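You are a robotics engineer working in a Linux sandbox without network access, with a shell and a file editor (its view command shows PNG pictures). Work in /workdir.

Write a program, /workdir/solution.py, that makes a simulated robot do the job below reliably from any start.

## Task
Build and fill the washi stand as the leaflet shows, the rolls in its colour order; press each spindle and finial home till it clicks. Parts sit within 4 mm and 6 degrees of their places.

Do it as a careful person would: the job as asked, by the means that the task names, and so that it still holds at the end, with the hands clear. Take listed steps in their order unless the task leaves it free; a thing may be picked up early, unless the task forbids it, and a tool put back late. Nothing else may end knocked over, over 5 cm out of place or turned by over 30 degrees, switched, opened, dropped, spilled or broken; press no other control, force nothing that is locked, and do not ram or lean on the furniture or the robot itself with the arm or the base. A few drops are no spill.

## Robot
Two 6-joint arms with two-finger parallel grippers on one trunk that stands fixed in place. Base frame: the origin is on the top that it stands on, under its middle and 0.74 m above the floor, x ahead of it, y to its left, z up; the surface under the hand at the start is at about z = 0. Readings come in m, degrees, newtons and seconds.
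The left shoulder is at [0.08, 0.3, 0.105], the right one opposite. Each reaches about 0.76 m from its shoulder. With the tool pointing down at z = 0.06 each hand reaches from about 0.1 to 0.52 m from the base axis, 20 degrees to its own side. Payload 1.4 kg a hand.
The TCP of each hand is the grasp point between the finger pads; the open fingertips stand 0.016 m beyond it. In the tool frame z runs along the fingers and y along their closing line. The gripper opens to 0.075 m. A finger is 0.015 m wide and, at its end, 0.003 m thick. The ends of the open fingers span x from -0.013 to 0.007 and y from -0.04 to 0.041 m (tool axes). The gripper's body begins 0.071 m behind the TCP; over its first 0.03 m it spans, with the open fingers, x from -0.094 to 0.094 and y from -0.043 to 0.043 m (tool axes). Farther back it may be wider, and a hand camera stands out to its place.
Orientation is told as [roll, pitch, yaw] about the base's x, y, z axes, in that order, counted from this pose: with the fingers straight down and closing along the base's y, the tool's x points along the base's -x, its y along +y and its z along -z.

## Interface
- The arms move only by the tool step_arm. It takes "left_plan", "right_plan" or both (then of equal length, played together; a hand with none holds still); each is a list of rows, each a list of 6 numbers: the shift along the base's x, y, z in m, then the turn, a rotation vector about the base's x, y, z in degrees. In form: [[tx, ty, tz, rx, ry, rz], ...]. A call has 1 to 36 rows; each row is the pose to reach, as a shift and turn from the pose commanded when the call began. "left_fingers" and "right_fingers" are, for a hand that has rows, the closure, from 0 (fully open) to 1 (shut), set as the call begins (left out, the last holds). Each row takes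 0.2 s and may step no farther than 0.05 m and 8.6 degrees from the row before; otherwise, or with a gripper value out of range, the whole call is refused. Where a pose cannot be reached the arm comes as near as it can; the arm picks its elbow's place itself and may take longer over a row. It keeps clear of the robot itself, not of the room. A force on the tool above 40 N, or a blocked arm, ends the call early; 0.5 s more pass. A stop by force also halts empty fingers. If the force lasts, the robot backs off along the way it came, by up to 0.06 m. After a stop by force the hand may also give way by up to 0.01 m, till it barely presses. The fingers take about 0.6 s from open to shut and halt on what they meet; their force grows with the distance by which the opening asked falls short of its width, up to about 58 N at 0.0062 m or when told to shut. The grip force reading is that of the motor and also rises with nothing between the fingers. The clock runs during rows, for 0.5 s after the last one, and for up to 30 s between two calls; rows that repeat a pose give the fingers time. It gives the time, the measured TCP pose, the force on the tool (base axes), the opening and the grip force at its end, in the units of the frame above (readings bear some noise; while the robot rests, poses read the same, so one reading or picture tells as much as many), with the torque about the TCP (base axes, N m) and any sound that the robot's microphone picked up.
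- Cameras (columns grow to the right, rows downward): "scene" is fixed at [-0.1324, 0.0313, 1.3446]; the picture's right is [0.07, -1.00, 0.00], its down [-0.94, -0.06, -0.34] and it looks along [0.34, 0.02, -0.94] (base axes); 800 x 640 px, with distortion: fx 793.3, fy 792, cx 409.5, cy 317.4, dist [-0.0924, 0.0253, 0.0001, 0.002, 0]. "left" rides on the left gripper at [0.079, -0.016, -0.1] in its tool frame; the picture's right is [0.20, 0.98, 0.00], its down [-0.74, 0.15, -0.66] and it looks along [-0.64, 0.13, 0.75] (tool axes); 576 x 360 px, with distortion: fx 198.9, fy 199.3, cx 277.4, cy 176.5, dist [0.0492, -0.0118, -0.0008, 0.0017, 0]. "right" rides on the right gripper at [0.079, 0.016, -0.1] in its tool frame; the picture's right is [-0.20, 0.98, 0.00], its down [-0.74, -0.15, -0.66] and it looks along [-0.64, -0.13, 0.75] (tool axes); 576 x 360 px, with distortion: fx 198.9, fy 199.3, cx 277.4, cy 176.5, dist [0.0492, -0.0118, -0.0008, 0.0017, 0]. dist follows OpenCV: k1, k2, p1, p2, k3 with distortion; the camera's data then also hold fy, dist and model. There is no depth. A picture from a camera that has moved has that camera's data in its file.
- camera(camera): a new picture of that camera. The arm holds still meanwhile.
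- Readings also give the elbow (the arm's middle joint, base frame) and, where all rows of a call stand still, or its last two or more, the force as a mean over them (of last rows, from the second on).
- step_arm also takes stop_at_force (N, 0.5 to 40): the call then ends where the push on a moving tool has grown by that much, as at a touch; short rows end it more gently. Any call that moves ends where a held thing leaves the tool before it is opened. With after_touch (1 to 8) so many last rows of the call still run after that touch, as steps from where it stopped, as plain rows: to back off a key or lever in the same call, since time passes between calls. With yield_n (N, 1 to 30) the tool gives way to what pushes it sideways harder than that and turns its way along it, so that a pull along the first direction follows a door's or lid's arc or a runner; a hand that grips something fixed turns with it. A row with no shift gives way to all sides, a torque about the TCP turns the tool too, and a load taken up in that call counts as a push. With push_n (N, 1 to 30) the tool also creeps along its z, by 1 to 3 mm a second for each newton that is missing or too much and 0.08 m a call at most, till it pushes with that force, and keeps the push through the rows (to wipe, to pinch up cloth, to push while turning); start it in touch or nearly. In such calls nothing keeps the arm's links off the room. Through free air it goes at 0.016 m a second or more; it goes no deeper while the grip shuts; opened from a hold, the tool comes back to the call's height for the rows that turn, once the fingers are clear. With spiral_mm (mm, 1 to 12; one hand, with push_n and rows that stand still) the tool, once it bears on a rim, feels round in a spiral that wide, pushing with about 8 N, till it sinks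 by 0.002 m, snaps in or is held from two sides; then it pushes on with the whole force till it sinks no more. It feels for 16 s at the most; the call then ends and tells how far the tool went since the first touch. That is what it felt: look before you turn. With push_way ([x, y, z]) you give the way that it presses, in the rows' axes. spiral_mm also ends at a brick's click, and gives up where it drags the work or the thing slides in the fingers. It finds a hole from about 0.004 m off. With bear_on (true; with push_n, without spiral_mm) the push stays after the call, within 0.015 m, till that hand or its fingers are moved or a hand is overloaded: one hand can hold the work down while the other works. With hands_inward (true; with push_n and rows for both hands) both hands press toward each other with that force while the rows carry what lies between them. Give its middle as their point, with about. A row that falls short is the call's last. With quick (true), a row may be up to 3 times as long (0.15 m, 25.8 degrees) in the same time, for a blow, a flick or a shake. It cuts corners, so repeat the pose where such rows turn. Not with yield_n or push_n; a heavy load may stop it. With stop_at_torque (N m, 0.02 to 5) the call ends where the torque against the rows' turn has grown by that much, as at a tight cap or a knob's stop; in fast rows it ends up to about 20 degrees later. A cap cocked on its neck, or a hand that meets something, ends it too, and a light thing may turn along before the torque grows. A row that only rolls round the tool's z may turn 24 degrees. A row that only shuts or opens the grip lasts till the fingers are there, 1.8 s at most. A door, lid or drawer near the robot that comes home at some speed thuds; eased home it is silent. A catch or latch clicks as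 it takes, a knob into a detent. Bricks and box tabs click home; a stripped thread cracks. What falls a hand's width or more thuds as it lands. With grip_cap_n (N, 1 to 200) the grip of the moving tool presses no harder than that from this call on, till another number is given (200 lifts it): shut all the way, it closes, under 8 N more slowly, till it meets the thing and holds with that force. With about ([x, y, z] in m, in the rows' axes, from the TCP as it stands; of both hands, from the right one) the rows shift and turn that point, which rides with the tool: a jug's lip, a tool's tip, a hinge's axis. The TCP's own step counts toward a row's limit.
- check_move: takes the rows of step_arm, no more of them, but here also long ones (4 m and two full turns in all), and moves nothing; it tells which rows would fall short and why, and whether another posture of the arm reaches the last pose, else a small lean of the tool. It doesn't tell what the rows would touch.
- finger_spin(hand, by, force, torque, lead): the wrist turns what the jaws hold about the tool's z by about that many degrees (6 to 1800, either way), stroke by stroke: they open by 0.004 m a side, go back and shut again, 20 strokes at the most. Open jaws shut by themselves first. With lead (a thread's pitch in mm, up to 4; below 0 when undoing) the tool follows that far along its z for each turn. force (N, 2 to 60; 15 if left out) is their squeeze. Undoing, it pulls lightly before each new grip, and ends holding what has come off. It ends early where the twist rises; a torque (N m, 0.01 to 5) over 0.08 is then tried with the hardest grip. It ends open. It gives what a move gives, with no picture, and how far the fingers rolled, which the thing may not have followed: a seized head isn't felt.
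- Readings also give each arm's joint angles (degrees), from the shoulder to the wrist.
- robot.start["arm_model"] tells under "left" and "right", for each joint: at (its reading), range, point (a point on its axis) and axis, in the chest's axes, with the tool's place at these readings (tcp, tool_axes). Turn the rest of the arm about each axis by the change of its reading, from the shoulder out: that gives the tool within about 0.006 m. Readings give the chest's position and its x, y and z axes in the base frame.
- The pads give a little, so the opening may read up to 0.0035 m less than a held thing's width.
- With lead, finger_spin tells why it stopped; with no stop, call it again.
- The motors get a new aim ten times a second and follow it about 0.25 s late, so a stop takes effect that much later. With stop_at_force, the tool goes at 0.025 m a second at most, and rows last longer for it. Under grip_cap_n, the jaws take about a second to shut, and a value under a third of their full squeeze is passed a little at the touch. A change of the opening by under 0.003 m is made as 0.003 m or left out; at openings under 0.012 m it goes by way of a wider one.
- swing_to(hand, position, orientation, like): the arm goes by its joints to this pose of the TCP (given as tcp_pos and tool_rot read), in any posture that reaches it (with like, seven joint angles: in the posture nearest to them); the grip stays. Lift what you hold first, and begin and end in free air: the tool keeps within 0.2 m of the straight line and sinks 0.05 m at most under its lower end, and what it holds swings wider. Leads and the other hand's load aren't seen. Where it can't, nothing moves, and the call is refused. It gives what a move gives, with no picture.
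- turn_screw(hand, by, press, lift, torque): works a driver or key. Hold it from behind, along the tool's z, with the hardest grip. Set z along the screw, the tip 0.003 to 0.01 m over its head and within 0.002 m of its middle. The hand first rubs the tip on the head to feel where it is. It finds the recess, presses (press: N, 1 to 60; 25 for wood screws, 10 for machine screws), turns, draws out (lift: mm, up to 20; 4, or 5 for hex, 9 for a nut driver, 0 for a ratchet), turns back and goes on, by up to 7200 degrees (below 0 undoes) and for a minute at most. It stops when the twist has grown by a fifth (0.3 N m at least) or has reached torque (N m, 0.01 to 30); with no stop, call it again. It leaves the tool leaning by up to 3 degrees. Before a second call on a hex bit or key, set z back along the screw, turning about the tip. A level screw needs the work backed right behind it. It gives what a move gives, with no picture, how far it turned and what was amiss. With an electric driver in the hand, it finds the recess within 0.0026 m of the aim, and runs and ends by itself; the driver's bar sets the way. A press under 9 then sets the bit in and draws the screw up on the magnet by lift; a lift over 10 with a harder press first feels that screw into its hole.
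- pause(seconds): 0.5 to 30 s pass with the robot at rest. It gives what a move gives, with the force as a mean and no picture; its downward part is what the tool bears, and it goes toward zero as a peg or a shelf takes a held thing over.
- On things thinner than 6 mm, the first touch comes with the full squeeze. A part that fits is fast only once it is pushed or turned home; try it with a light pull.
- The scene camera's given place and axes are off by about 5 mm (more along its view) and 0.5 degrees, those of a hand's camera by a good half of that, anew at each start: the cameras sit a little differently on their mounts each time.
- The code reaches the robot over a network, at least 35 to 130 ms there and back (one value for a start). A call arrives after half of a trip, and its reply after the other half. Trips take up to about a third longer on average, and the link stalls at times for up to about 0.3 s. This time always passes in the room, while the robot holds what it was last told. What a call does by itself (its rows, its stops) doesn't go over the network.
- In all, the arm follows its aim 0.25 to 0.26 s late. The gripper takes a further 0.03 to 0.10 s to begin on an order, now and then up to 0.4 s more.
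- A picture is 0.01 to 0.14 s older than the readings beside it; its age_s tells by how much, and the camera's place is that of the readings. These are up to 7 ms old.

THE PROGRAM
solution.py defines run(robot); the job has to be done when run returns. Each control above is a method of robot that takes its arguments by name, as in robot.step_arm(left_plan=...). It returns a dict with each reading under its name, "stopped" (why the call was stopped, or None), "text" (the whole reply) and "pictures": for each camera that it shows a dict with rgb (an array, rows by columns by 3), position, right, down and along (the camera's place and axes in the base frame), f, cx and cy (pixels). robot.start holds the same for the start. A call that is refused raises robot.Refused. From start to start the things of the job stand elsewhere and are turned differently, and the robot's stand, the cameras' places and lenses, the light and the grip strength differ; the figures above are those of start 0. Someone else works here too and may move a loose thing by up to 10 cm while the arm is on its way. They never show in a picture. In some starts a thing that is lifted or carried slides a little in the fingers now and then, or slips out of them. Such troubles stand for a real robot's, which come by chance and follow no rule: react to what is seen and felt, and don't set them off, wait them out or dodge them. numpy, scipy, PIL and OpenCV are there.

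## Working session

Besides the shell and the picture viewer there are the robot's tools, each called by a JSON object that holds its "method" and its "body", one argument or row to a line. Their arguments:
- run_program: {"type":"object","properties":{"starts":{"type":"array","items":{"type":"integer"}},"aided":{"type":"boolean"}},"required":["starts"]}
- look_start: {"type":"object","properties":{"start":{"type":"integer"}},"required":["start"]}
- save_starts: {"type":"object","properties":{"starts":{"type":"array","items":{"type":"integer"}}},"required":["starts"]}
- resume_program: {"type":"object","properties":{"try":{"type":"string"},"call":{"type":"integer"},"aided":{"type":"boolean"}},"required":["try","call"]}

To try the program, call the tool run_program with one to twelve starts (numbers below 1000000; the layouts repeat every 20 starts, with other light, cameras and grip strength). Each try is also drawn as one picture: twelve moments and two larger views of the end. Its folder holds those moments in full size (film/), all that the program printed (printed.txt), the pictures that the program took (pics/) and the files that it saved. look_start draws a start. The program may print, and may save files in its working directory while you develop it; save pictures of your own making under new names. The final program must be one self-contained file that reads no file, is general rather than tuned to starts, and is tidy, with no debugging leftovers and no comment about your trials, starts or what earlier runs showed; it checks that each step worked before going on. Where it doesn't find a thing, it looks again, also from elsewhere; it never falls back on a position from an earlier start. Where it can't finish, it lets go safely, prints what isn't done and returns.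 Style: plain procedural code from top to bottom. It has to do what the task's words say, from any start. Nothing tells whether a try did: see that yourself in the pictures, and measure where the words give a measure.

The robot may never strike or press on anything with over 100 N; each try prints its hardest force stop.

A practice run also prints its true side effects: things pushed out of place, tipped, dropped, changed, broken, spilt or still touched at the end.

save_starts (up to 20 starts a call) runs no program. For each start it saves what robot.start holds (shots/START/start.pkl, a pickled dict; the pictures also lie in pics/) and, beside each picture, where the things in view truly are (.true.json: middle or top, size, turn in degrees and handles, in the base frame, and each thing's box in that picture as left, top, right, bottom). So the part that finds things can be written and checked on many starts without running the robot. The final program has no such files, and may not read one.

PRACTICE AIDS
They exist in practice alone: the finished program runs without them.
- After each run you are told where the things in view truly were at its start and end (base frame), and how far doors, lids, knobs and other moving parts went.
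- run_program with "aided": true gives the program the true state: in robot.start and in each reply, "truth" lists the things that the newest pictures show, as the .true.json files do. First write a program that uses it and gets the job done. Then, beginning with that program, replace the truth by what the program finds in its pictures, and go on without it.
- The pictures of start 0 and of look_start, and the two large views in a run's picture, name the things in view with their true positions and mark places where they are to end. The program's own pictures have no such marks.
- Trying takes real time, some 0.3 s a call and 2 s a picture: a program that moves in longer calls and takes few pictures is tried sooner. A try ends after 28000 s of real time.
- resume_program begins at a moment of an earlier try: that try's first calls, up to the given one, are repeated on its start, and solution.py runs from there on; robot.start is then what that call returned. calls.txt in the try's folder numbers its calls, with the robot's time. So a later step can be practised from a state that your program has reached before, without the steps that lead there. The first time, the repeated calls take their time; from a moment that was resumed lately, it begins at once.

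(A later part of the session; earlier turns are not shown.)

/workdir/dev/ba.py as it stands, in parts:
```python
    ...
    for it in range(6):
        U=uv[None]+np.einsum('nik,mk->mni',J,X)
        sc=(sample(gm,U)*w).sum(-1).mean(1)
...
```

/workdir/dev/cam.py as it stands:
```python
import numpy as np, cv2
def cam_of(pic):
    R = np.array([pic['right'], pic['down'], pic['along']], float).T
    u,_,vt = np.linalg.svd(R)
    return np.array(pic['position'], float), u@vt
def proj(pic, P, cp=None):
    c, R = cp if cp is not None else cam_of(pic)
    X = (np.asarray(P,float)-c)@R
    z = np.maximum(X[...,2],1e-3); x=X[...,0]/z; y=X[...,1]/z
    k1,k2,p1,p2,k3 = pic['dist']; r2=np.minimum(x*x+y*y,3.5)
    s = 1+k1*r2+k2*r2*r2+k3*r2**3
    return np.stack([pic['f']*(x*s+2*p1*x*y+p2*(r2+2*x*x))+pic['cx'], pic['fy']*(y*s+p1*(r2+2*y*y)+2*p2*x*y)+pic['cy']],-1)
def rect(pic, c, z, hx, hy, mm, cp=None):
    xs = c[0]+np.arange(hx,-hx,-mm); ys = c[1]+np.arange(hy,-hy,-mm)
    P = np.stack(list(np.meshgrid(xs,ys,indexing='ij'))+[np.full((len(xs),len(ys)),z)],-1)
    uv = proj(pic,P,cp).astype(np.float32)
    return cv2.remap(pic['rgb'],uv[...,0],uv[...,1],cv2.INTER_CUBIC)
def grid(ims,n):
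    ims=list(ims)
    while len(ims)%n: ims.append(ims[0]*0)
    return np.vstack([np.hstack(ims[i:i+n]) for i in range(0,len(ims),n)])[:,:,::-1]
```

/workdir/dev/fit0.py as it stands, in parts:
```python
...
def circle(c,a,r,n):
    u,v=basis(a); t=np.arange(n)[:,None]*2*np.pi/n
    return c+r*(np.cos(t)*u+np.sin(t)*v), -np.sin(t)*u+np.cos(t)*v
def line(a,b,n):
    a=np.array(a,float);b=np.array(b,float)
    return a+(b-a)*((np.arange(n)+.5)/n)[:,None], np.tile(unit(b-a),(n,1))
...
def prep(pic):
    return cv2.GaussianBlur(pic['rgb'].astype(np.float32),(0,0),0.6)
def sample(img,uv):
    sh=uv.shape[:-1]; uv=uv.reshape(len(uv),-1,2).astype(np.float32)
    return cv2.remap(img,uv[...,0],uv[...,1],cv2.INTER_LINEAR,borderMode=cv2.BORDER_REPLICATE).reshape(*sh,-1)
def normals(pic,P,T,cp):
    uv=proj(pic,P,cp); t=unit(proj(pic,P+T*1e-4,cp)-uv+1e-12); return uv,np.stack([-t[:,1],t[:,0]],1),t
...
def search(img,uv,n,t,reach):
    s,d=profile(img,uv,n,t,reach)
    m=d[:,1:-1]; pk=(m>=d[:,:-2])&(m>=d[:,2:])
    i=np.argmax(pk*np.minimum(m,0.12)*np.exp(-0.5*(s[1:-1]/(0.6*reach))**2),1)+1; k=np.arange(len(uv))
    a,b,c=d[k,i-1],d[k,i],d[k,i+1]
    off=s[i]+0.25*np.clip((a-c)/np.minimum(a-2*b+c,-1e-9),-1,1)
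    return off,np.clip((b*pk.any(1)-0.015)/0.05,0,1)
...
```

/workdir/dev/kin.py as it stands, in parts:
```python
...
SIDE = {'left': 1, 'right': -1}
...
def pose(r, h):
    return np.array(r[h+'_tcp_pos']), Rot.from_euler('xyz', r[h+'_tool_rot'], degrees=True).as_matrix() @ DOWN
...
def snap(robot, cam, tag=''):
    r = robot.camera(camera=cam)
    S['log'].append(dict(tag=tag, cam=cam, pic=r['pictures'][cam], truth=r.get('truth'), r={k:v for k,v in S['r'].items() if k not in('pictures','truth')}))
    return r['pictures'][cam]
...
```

```bash
cd /workdir; cat > dev/fing.py <<'EOF'
import sys; sys.path.insert(0,'/workdir/dev')
from fit0 import *
L=pickle.load(open('runs/004_start4/log.pkl','rb'))
ims=[]
for i in [0,31,2,33]:
    l=L[i]; im=(255*(l['pic']['rgb'][120:360,90:490]/255.)**0.55).astype(np.uint8)
    im=cv2.resize(im,None,fx=2.3,fy=2.3,interpolation=cv2.INTER_CUBIC)
    for u in range(100,490,20): im[::5,int((u-90+.5)*2.3)]=(255,0,0) if u%100==0 else (0,0,255)
    for v in range(120,360,20): im[int((v-120+.5)*2.3),::5]=(255,0,0) if v%100==0 else (0,0,255)
    p,R=pose(l['r'],l['cam']); w=l['r'][l['cam']+'_width']; print(w)
    for s in(1,-1):
        for q in [(0,s*w/2,0),(0.007,s*w/2,0.016),(-0.013,s*w/2,0.016)]:
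            u,v=proj(l['pic'],p+R@q); cv2.circle(im,(int((u-90+.5)*2.3),int((v-120+.5)*2.3)),2,(0,255,0),-1)
    ims.append(im)
cv2.imwrite('v/a.png',grid(ims,2))
EOF
python dev/fing.py
```

```text
0.0749
0.0749
0.0259
0.0259
```

View /workdir/v/a.png

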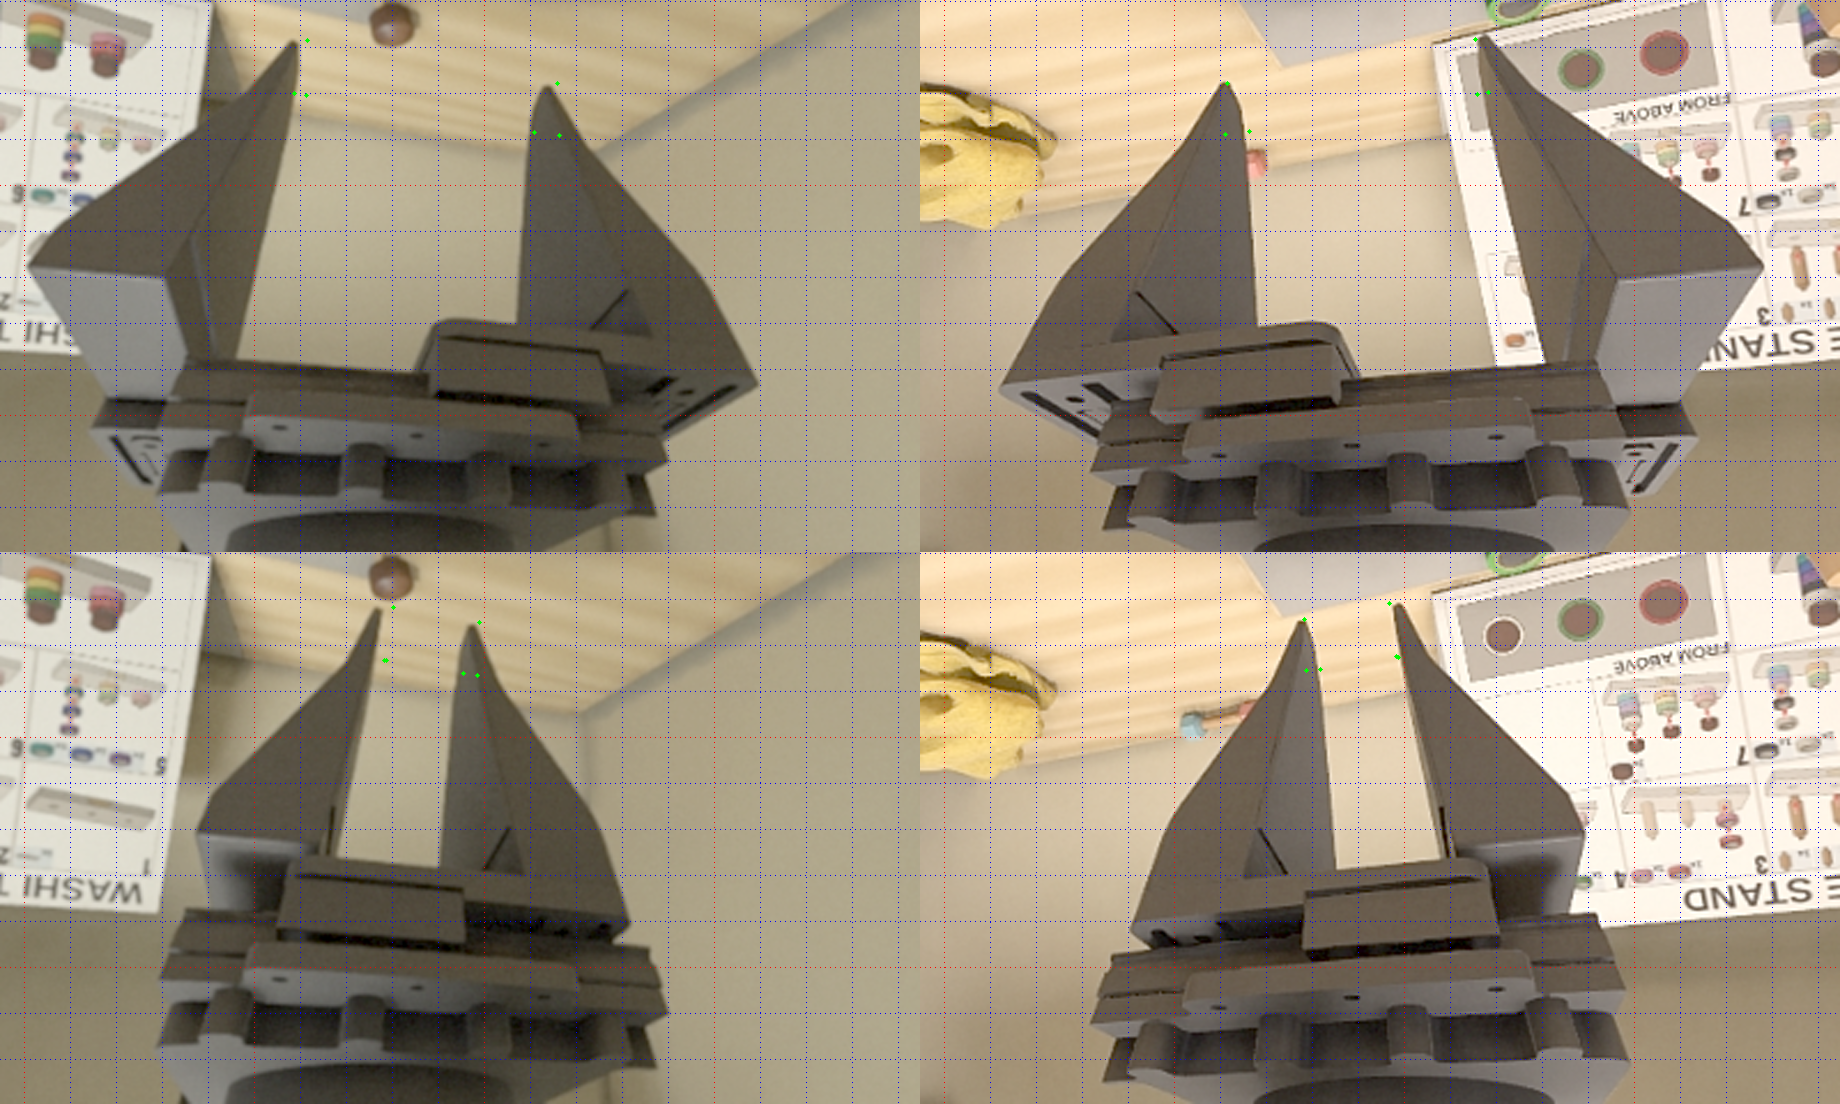

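```bash
cd /workdir; cat > dev/fing2.py <<'EOF'
import sys; sys.path.insert(0,'/workdir/dev')
from fit0 import *
from scipy.optimize import least_squares
np.set_printoptions(precision=1,suppress=True,linewidth=160)
L=pickle.load(open('runs/004_start4/log.pkl','rb'))
def toolcam(pic,r,h):
    p,R=pose(r,h); c,Rc=cam_of(pic); return (c-p)@R, R.T@Rc
views=[]
for i in [0,1,2,31,32,33]:
    l=L[i]; views.append(dict(pic=l['pic'],h=l['cam'],w=l['r'][l['cam']+'_width'],cp=toolcam(l['pic'],l['r'],l['cam']),id=(4,l['cam'])))
for s in range(20):
    st=pickle.load(open(f'shots/{s}/start.pkl','rb'))
    for h in SIDE: views.append(dict(pic=st['pictures'][h],h=h,w=st[h+'_width'],cp=toolcam(st['pictures'][h],st,h),id=(s,h)))
print(np.mean([v['cp'][0] for v in views if v['h']=='left'],0)*1000,np.std([v['cp'][0] for v in views if v['h']=='left'],0)*1000)
np.set_printoptions(precision=4); print(np.mean([v['cp'][1] for v in views if v['h']=='left'],0)); np.set_printoptions(precision=1)
px=lambda X,Y: np.array([90+X/2.3-.5,120+Y/2.3-.5])
clicks={-1:[((294,42),(378,56)),((250,100),(347,110)),((55,238),(210,248)),((28,268),(198,278)),((300,70),(381,75)),((238,358),(343,302))],
        1:[((548,87),(473,74)),((585,150),(500,136)),((705,277),(598,273)),((758,383),(630,370)),((532,120),(460,100)),((518,322),(440,315))]}
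off=np.array([0,0.0028,0])
V0=[]
for s in(-1,1):
    for k,(a,b) in enumerate(clicks[s]):
        def f(x):
            o=[proj(v['pic'],np.array([x[0],s*(v['w']/2+x[1]),x[2]]),(v['cp'][0]+off,v['cp'][1]))-px(*c) for v,c in((views[0],a),(views[2],b))]
            return np.r_[o[0],o[1]*(k<4),x[1]*1e4*(k>=4)]
        x=least_squares(f,[0,0.005,-0.02]).x; V0.append(x); print(s,k,x*1000,f(x))
V0=np.array(V0)
ids=sorted({v['id'] for v in views}); SEG=[(0,1,8),(1,2,20),(2,3,8),(4,5,24)]
def model(V,v):
    E=[]
    for j,s in enumerate((-1,1)):
        W=V[6*j:6*j+6].copy(); W[:,1]=s*SIDE[v['h']]*(v['w']/2+W[:,1])
        for a,b,n in SEG:
            d=W[b]-W[a]; E.append(line(W[a]+0.1*d,W[b]-0.1*d,n))
    return np.vstack([e[0] for e in E]),np.vstack([e[1] for e in E])
offs={i:np.zeros(3) for i in ids}; V=V0.copy()
for v in views:
    v['img']=prep(v['pic']); P,T=model(V,v); uv,n,t=normals(v['pic'],P,T,v['cp'])
    J=np.stack([(proj(v['pic'],P,(v['cp'][0]+np.eye(3)[k]*1e-4,v['cp'][1]))-uv)/1e-4 for k in range(3)],-1)
    g=np.arange(-7,7.1,0.7)*1e-3; X=np.stack(np.meshgrid(g,g,g),-1).reshape(-1,3)
    U=uv+np.einsum('nik,mk->mni',J,X); br=np.log(v['img'].sum(-1,keepdims=True)+40)
    sg=np.concatenate([np.full(n_,1 if a<4 else -1)*s*SIDE[v['h']] for s in(-1,1) for a,b,n_ in SEG])
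    d=np.clip((sample(br,U+1.5*n)-sample(br,U-1.5*n))[...,0]*sg,-.5,.5).mean(1)
    offs[v['id']]=X[d.argmax()]; v['d']=(d.max(),d.min())
print([np.round(v['d'],2) for v in views][:5])
for it,reach in enumerate([3,3,2,2,2,2,2,2]):
    N=36+3*len(ids); H=np.zeros((N,N)); b=np.zeros(N)
    H[:36,:36]=np.eye(36)/0.003**2*0.2**2; b[:36]=-H[:36,:36]@(V-V0).ravel()
    for i,k in enumerate(ids): H[36+3*i:39+3*i,36+3*i:39+3*i]=np.eye(3)/0.002**2*0.2**2*5; b[36+3*i:39+3*i]=-offs[k]/0.002**2*0.2**2*5
    for v in views:
        cp=(v['cp'][0]+offs[v['id']],v['cp'][1]); P,T=model(V,v); uv,n,t=normals(v['pic'],P,T,cp); o,w=search(v['img'],uv,n,t,reach); w=w/(1+(o/(reach*0.25))**2)**2
        J=np.zeros((len(P),N)); i=ids.index(v['id'])
        for k in range(36): J[:,k]=((proj(v['pic'],model(V+np.eye(36)[k].reshape(12,3)*1e-5,v)[0],cp)-uv)*n).sum(1)/1e-5
        for k in range(3): J[:,36+3*i+k]=((proj(v['pic'],P,(cp[0]+np.eye(3)[k]*1e-5,cp[1]))-uv)*n).sum(1)/1e-5
        H+=J.T@(w[:,None]*J); b+=J.T@(w*o); v['q']=(w.mean(),np.sqrt((w*o*o).sum()/w.sum())); v['uv']=uv; v['wt']=w
    d=np.linalg.solve(H,b); V+=d[:36].reshape(12,3)
    for i,k in enumerate(ids): offs[k]=offs[k]+d[36+3*i:39+3*i]
print(V*1000)
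for v in views[:14]: print(v['id'],offs[v['id']]*1000,np.round(v['q'],2).tolist())
O=np.array(list(offs.values()))*1000; print(O.mean(0),O.std(0), np.min([v['q'][0] for v in views]))
ims=[]
for v in [views[0],views[5],views[8],views[13]]:
    im=cv2.resize(v['pic']['rgb'][120:330,90:490],None,fx=2,fy=2,interpolation=cv2.INTER_CUBIC)
    for (a,c),w in zip(v['uv'],v['wt']): cv2.circle(im,(int((a-90)*2+1),int((c-120)*2+1)),1,(0,255,0) if w>0.3 else (255,0,0),-1)
    ims.append(im)
cv2.imwrite('v/a.png',grid(ims,2))
EOF
python dev/fing2.py
```

```text
[ 78.6 -16.3 -98.7] [0.4 0.3 0.3]
[[ 0.2031 -0.7386 -0.6428]
 [ 0.9792  0.1531  0.1334]
 [-0.0002 -0.6565  0.7543]]
-1 0 [ 3.4  1.7 19.7] [ 0.1 -0.3 -0.1  0.3  0. ]
-1 1 [-0.6  7.5 -3.8] [ 0.2 -1.2 -0.2  1.2  0. ]
-1 2 [  1.8  25.4 -50.6] [ 0.1 -1.3 -0.1  1.3  0. ]
-1 3 [  3.9  24.5 -57.6] [ 0.1 -1.2 -0.1  1.3  0. ]
-1 4 [-6.6  0.  20.1] [-0.  0. -0.  0.  0.]
-1 5 [-49.5  -0.  -47.7] [ 0. -0. -0.  0. -0.]
1 0 [ 3.2  2.  19.6] [ 0.  -0.1 -0.   0.1  0. ]
1 1 [ 1.5  8.2 -6.2] [ 0.  -0.3 -0.   0.3  0. ]
1 2 [  0.5  26.  -43.4] [-0.3  2.   0.2 -2.   0. ]
1 3 [  2.2  24.7 -64.6] [-0.   0.1  0.  -0.1  0. ]
1 4 [-7.8 -0.  15.7] [-0. -0. -0.  0. -0.]
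1 5 [-44.4  -0.  -33.6] [-0.  0. -0. -0. -0.]
[array([ 0. , -0.5]), array([ 0. , -0.5]), array([ 0. , -0.5]), array([ 0. , -0.5]), array([ 0. , -0.5])]
[[  2.3   0.3  19.4]
 [  2.9   4.7 -10.3]
 [ 14.8  14.3 -54.3]
 [ 12.6  17.9 -63.5]
 [  8.1  -4.2   9.1]
 [-41.5  -3.1 -53.7]
 [  5.8  -1.1  19. ]
 [  6.    3.7  -9.3]
 [  5.8  20.3 -48.6]
 [  5.9  20.2 -64.5]
 [ -1.3  -2.9  10.4]
 [-39.8  -1.9 -37.3]]
(4, 'left') [ 3.2 -1.4 -3.9] [0.16, 0.31]
(4, 'left') [ 3.2 -1.4 -3.9] [0.3, 0.13]
(4, 'left') [ 3.2 -1.4 -3.9] [0.28, 0.11]
(4, 'right') [ 2.6  5.1 -2.3] [0.06, 0.33]
(4, 'right') [ 2.6  5.1 -2.3] [0.25, 0.19]
(4, 'right') [ 2.6  5.1 -2.3] [0.2, 0.28]
(0, 'left') [ 5.3 -3.8  3.4] [0.13, 0.25]
(0, 'right') [-5.1 -6.2 -0.8] [0.01, 0.53]
(1, 'left') [-2.   6.3 -3.4] [0.05, 0.34]
(1, 'right') [-5.6 -6.2 -1. ] [0.04, 0.37]
(2, 'left') [ 3.5 -5.6 -0.4] [0.06, 0.4]
(2, 'right') [-1.4  2.7  2.5] [0.04, 0.32]
(3, 'left') [ 3.2 -3.3  1.8] [0.02, 0.36]
(3, 'right') [-6.4  5.   0.7] [0.02, 0.37]
[-0.2  0.2  0.1] [3.7 4.5 2. ] 0.006833593925648246
```

View /workdir/v/a.png

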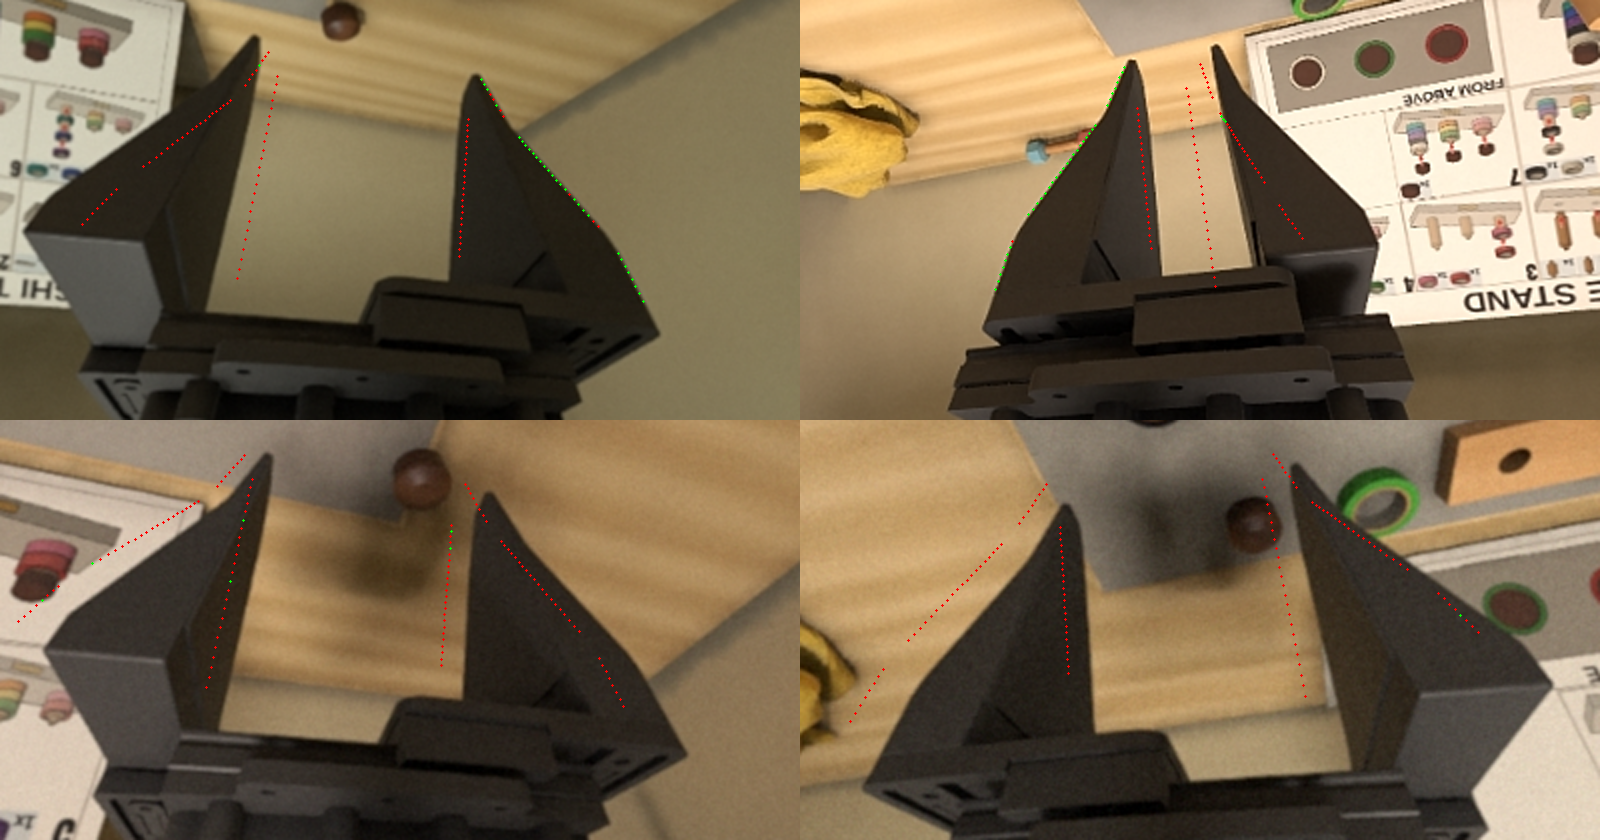

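```bash
cd /workdir; sed -i 's/1 if a<4 else -1/-1 if a<4 else 1/' dev/fing2.py; python dev/fing2.py | tail -28
```

```text
[array([ 0.5, -0. ]), array([ 0.5, -0. ]), array([ 0.5, -0. ]), array([ 0.5, -0. ]), array([ 0.5, -0. ])]
[[  6.4   1.7  19.7]
 [  6.3   7.5 -11.8]
 [  6.2  25.1 -53.6]
 [  6.2  25.1 -57.6]
 [ -3.5  -0.7  17.3]
 [-56.1   2.5 -41.6]
 [  6.3   1.9  19.5]
 [  6.    7.6 -10.9]
 [  6.1  23.2 -48.1]
 [  4.9  24.5 -64.8]
 [ -6.4  -0.4  14.4]
 [-47.1   2.  -31.1]]
(4, 'left') [ 2.4  2.8 -3.5] [0.79, 0.15]
(4, 'left') [ 2.4  2.8 -3.5] [0.82, 0.15]
(4, 'left') [ 2.4  2.8 -3.5] [0.7, 0.2]
(4, 'right') [-1.  -0.8 -0.1] [0.46, 0.3]
(4, 'right') [-1.  -0.8 -0.1] [0.48, 0.3]
(4, 'right') [-1.  -0.8 -0.1] [0.69, 0.2]
(0, 'left') [-1.6  1.1 -0.7] [0.83, 0.13]
(0, 'right') [-3.6  0.2  4.3] [0.82, 0.15]
(1, 'left') [-0.1 -1.8 -2.3] [0.75, 0.18]
(1, 'right') [0.3 4.7 4. ] [0.78, 0.17]
(2, 'left') [-2.7  0.6  4.1] [0.56, 0.24]
(2, 'right') [-3.8  0.1  1.9] [0.87, 0.12]
(3, 'left') [0.6 0.2 0.2] [0.88, 0.11]
(3, 'right') [ 1.2 -1.1  4.6] [0.86, 0.14]
[-0.1  0.1  0. ] [2.4 2.2 3. ] 0.4000706713431024
```

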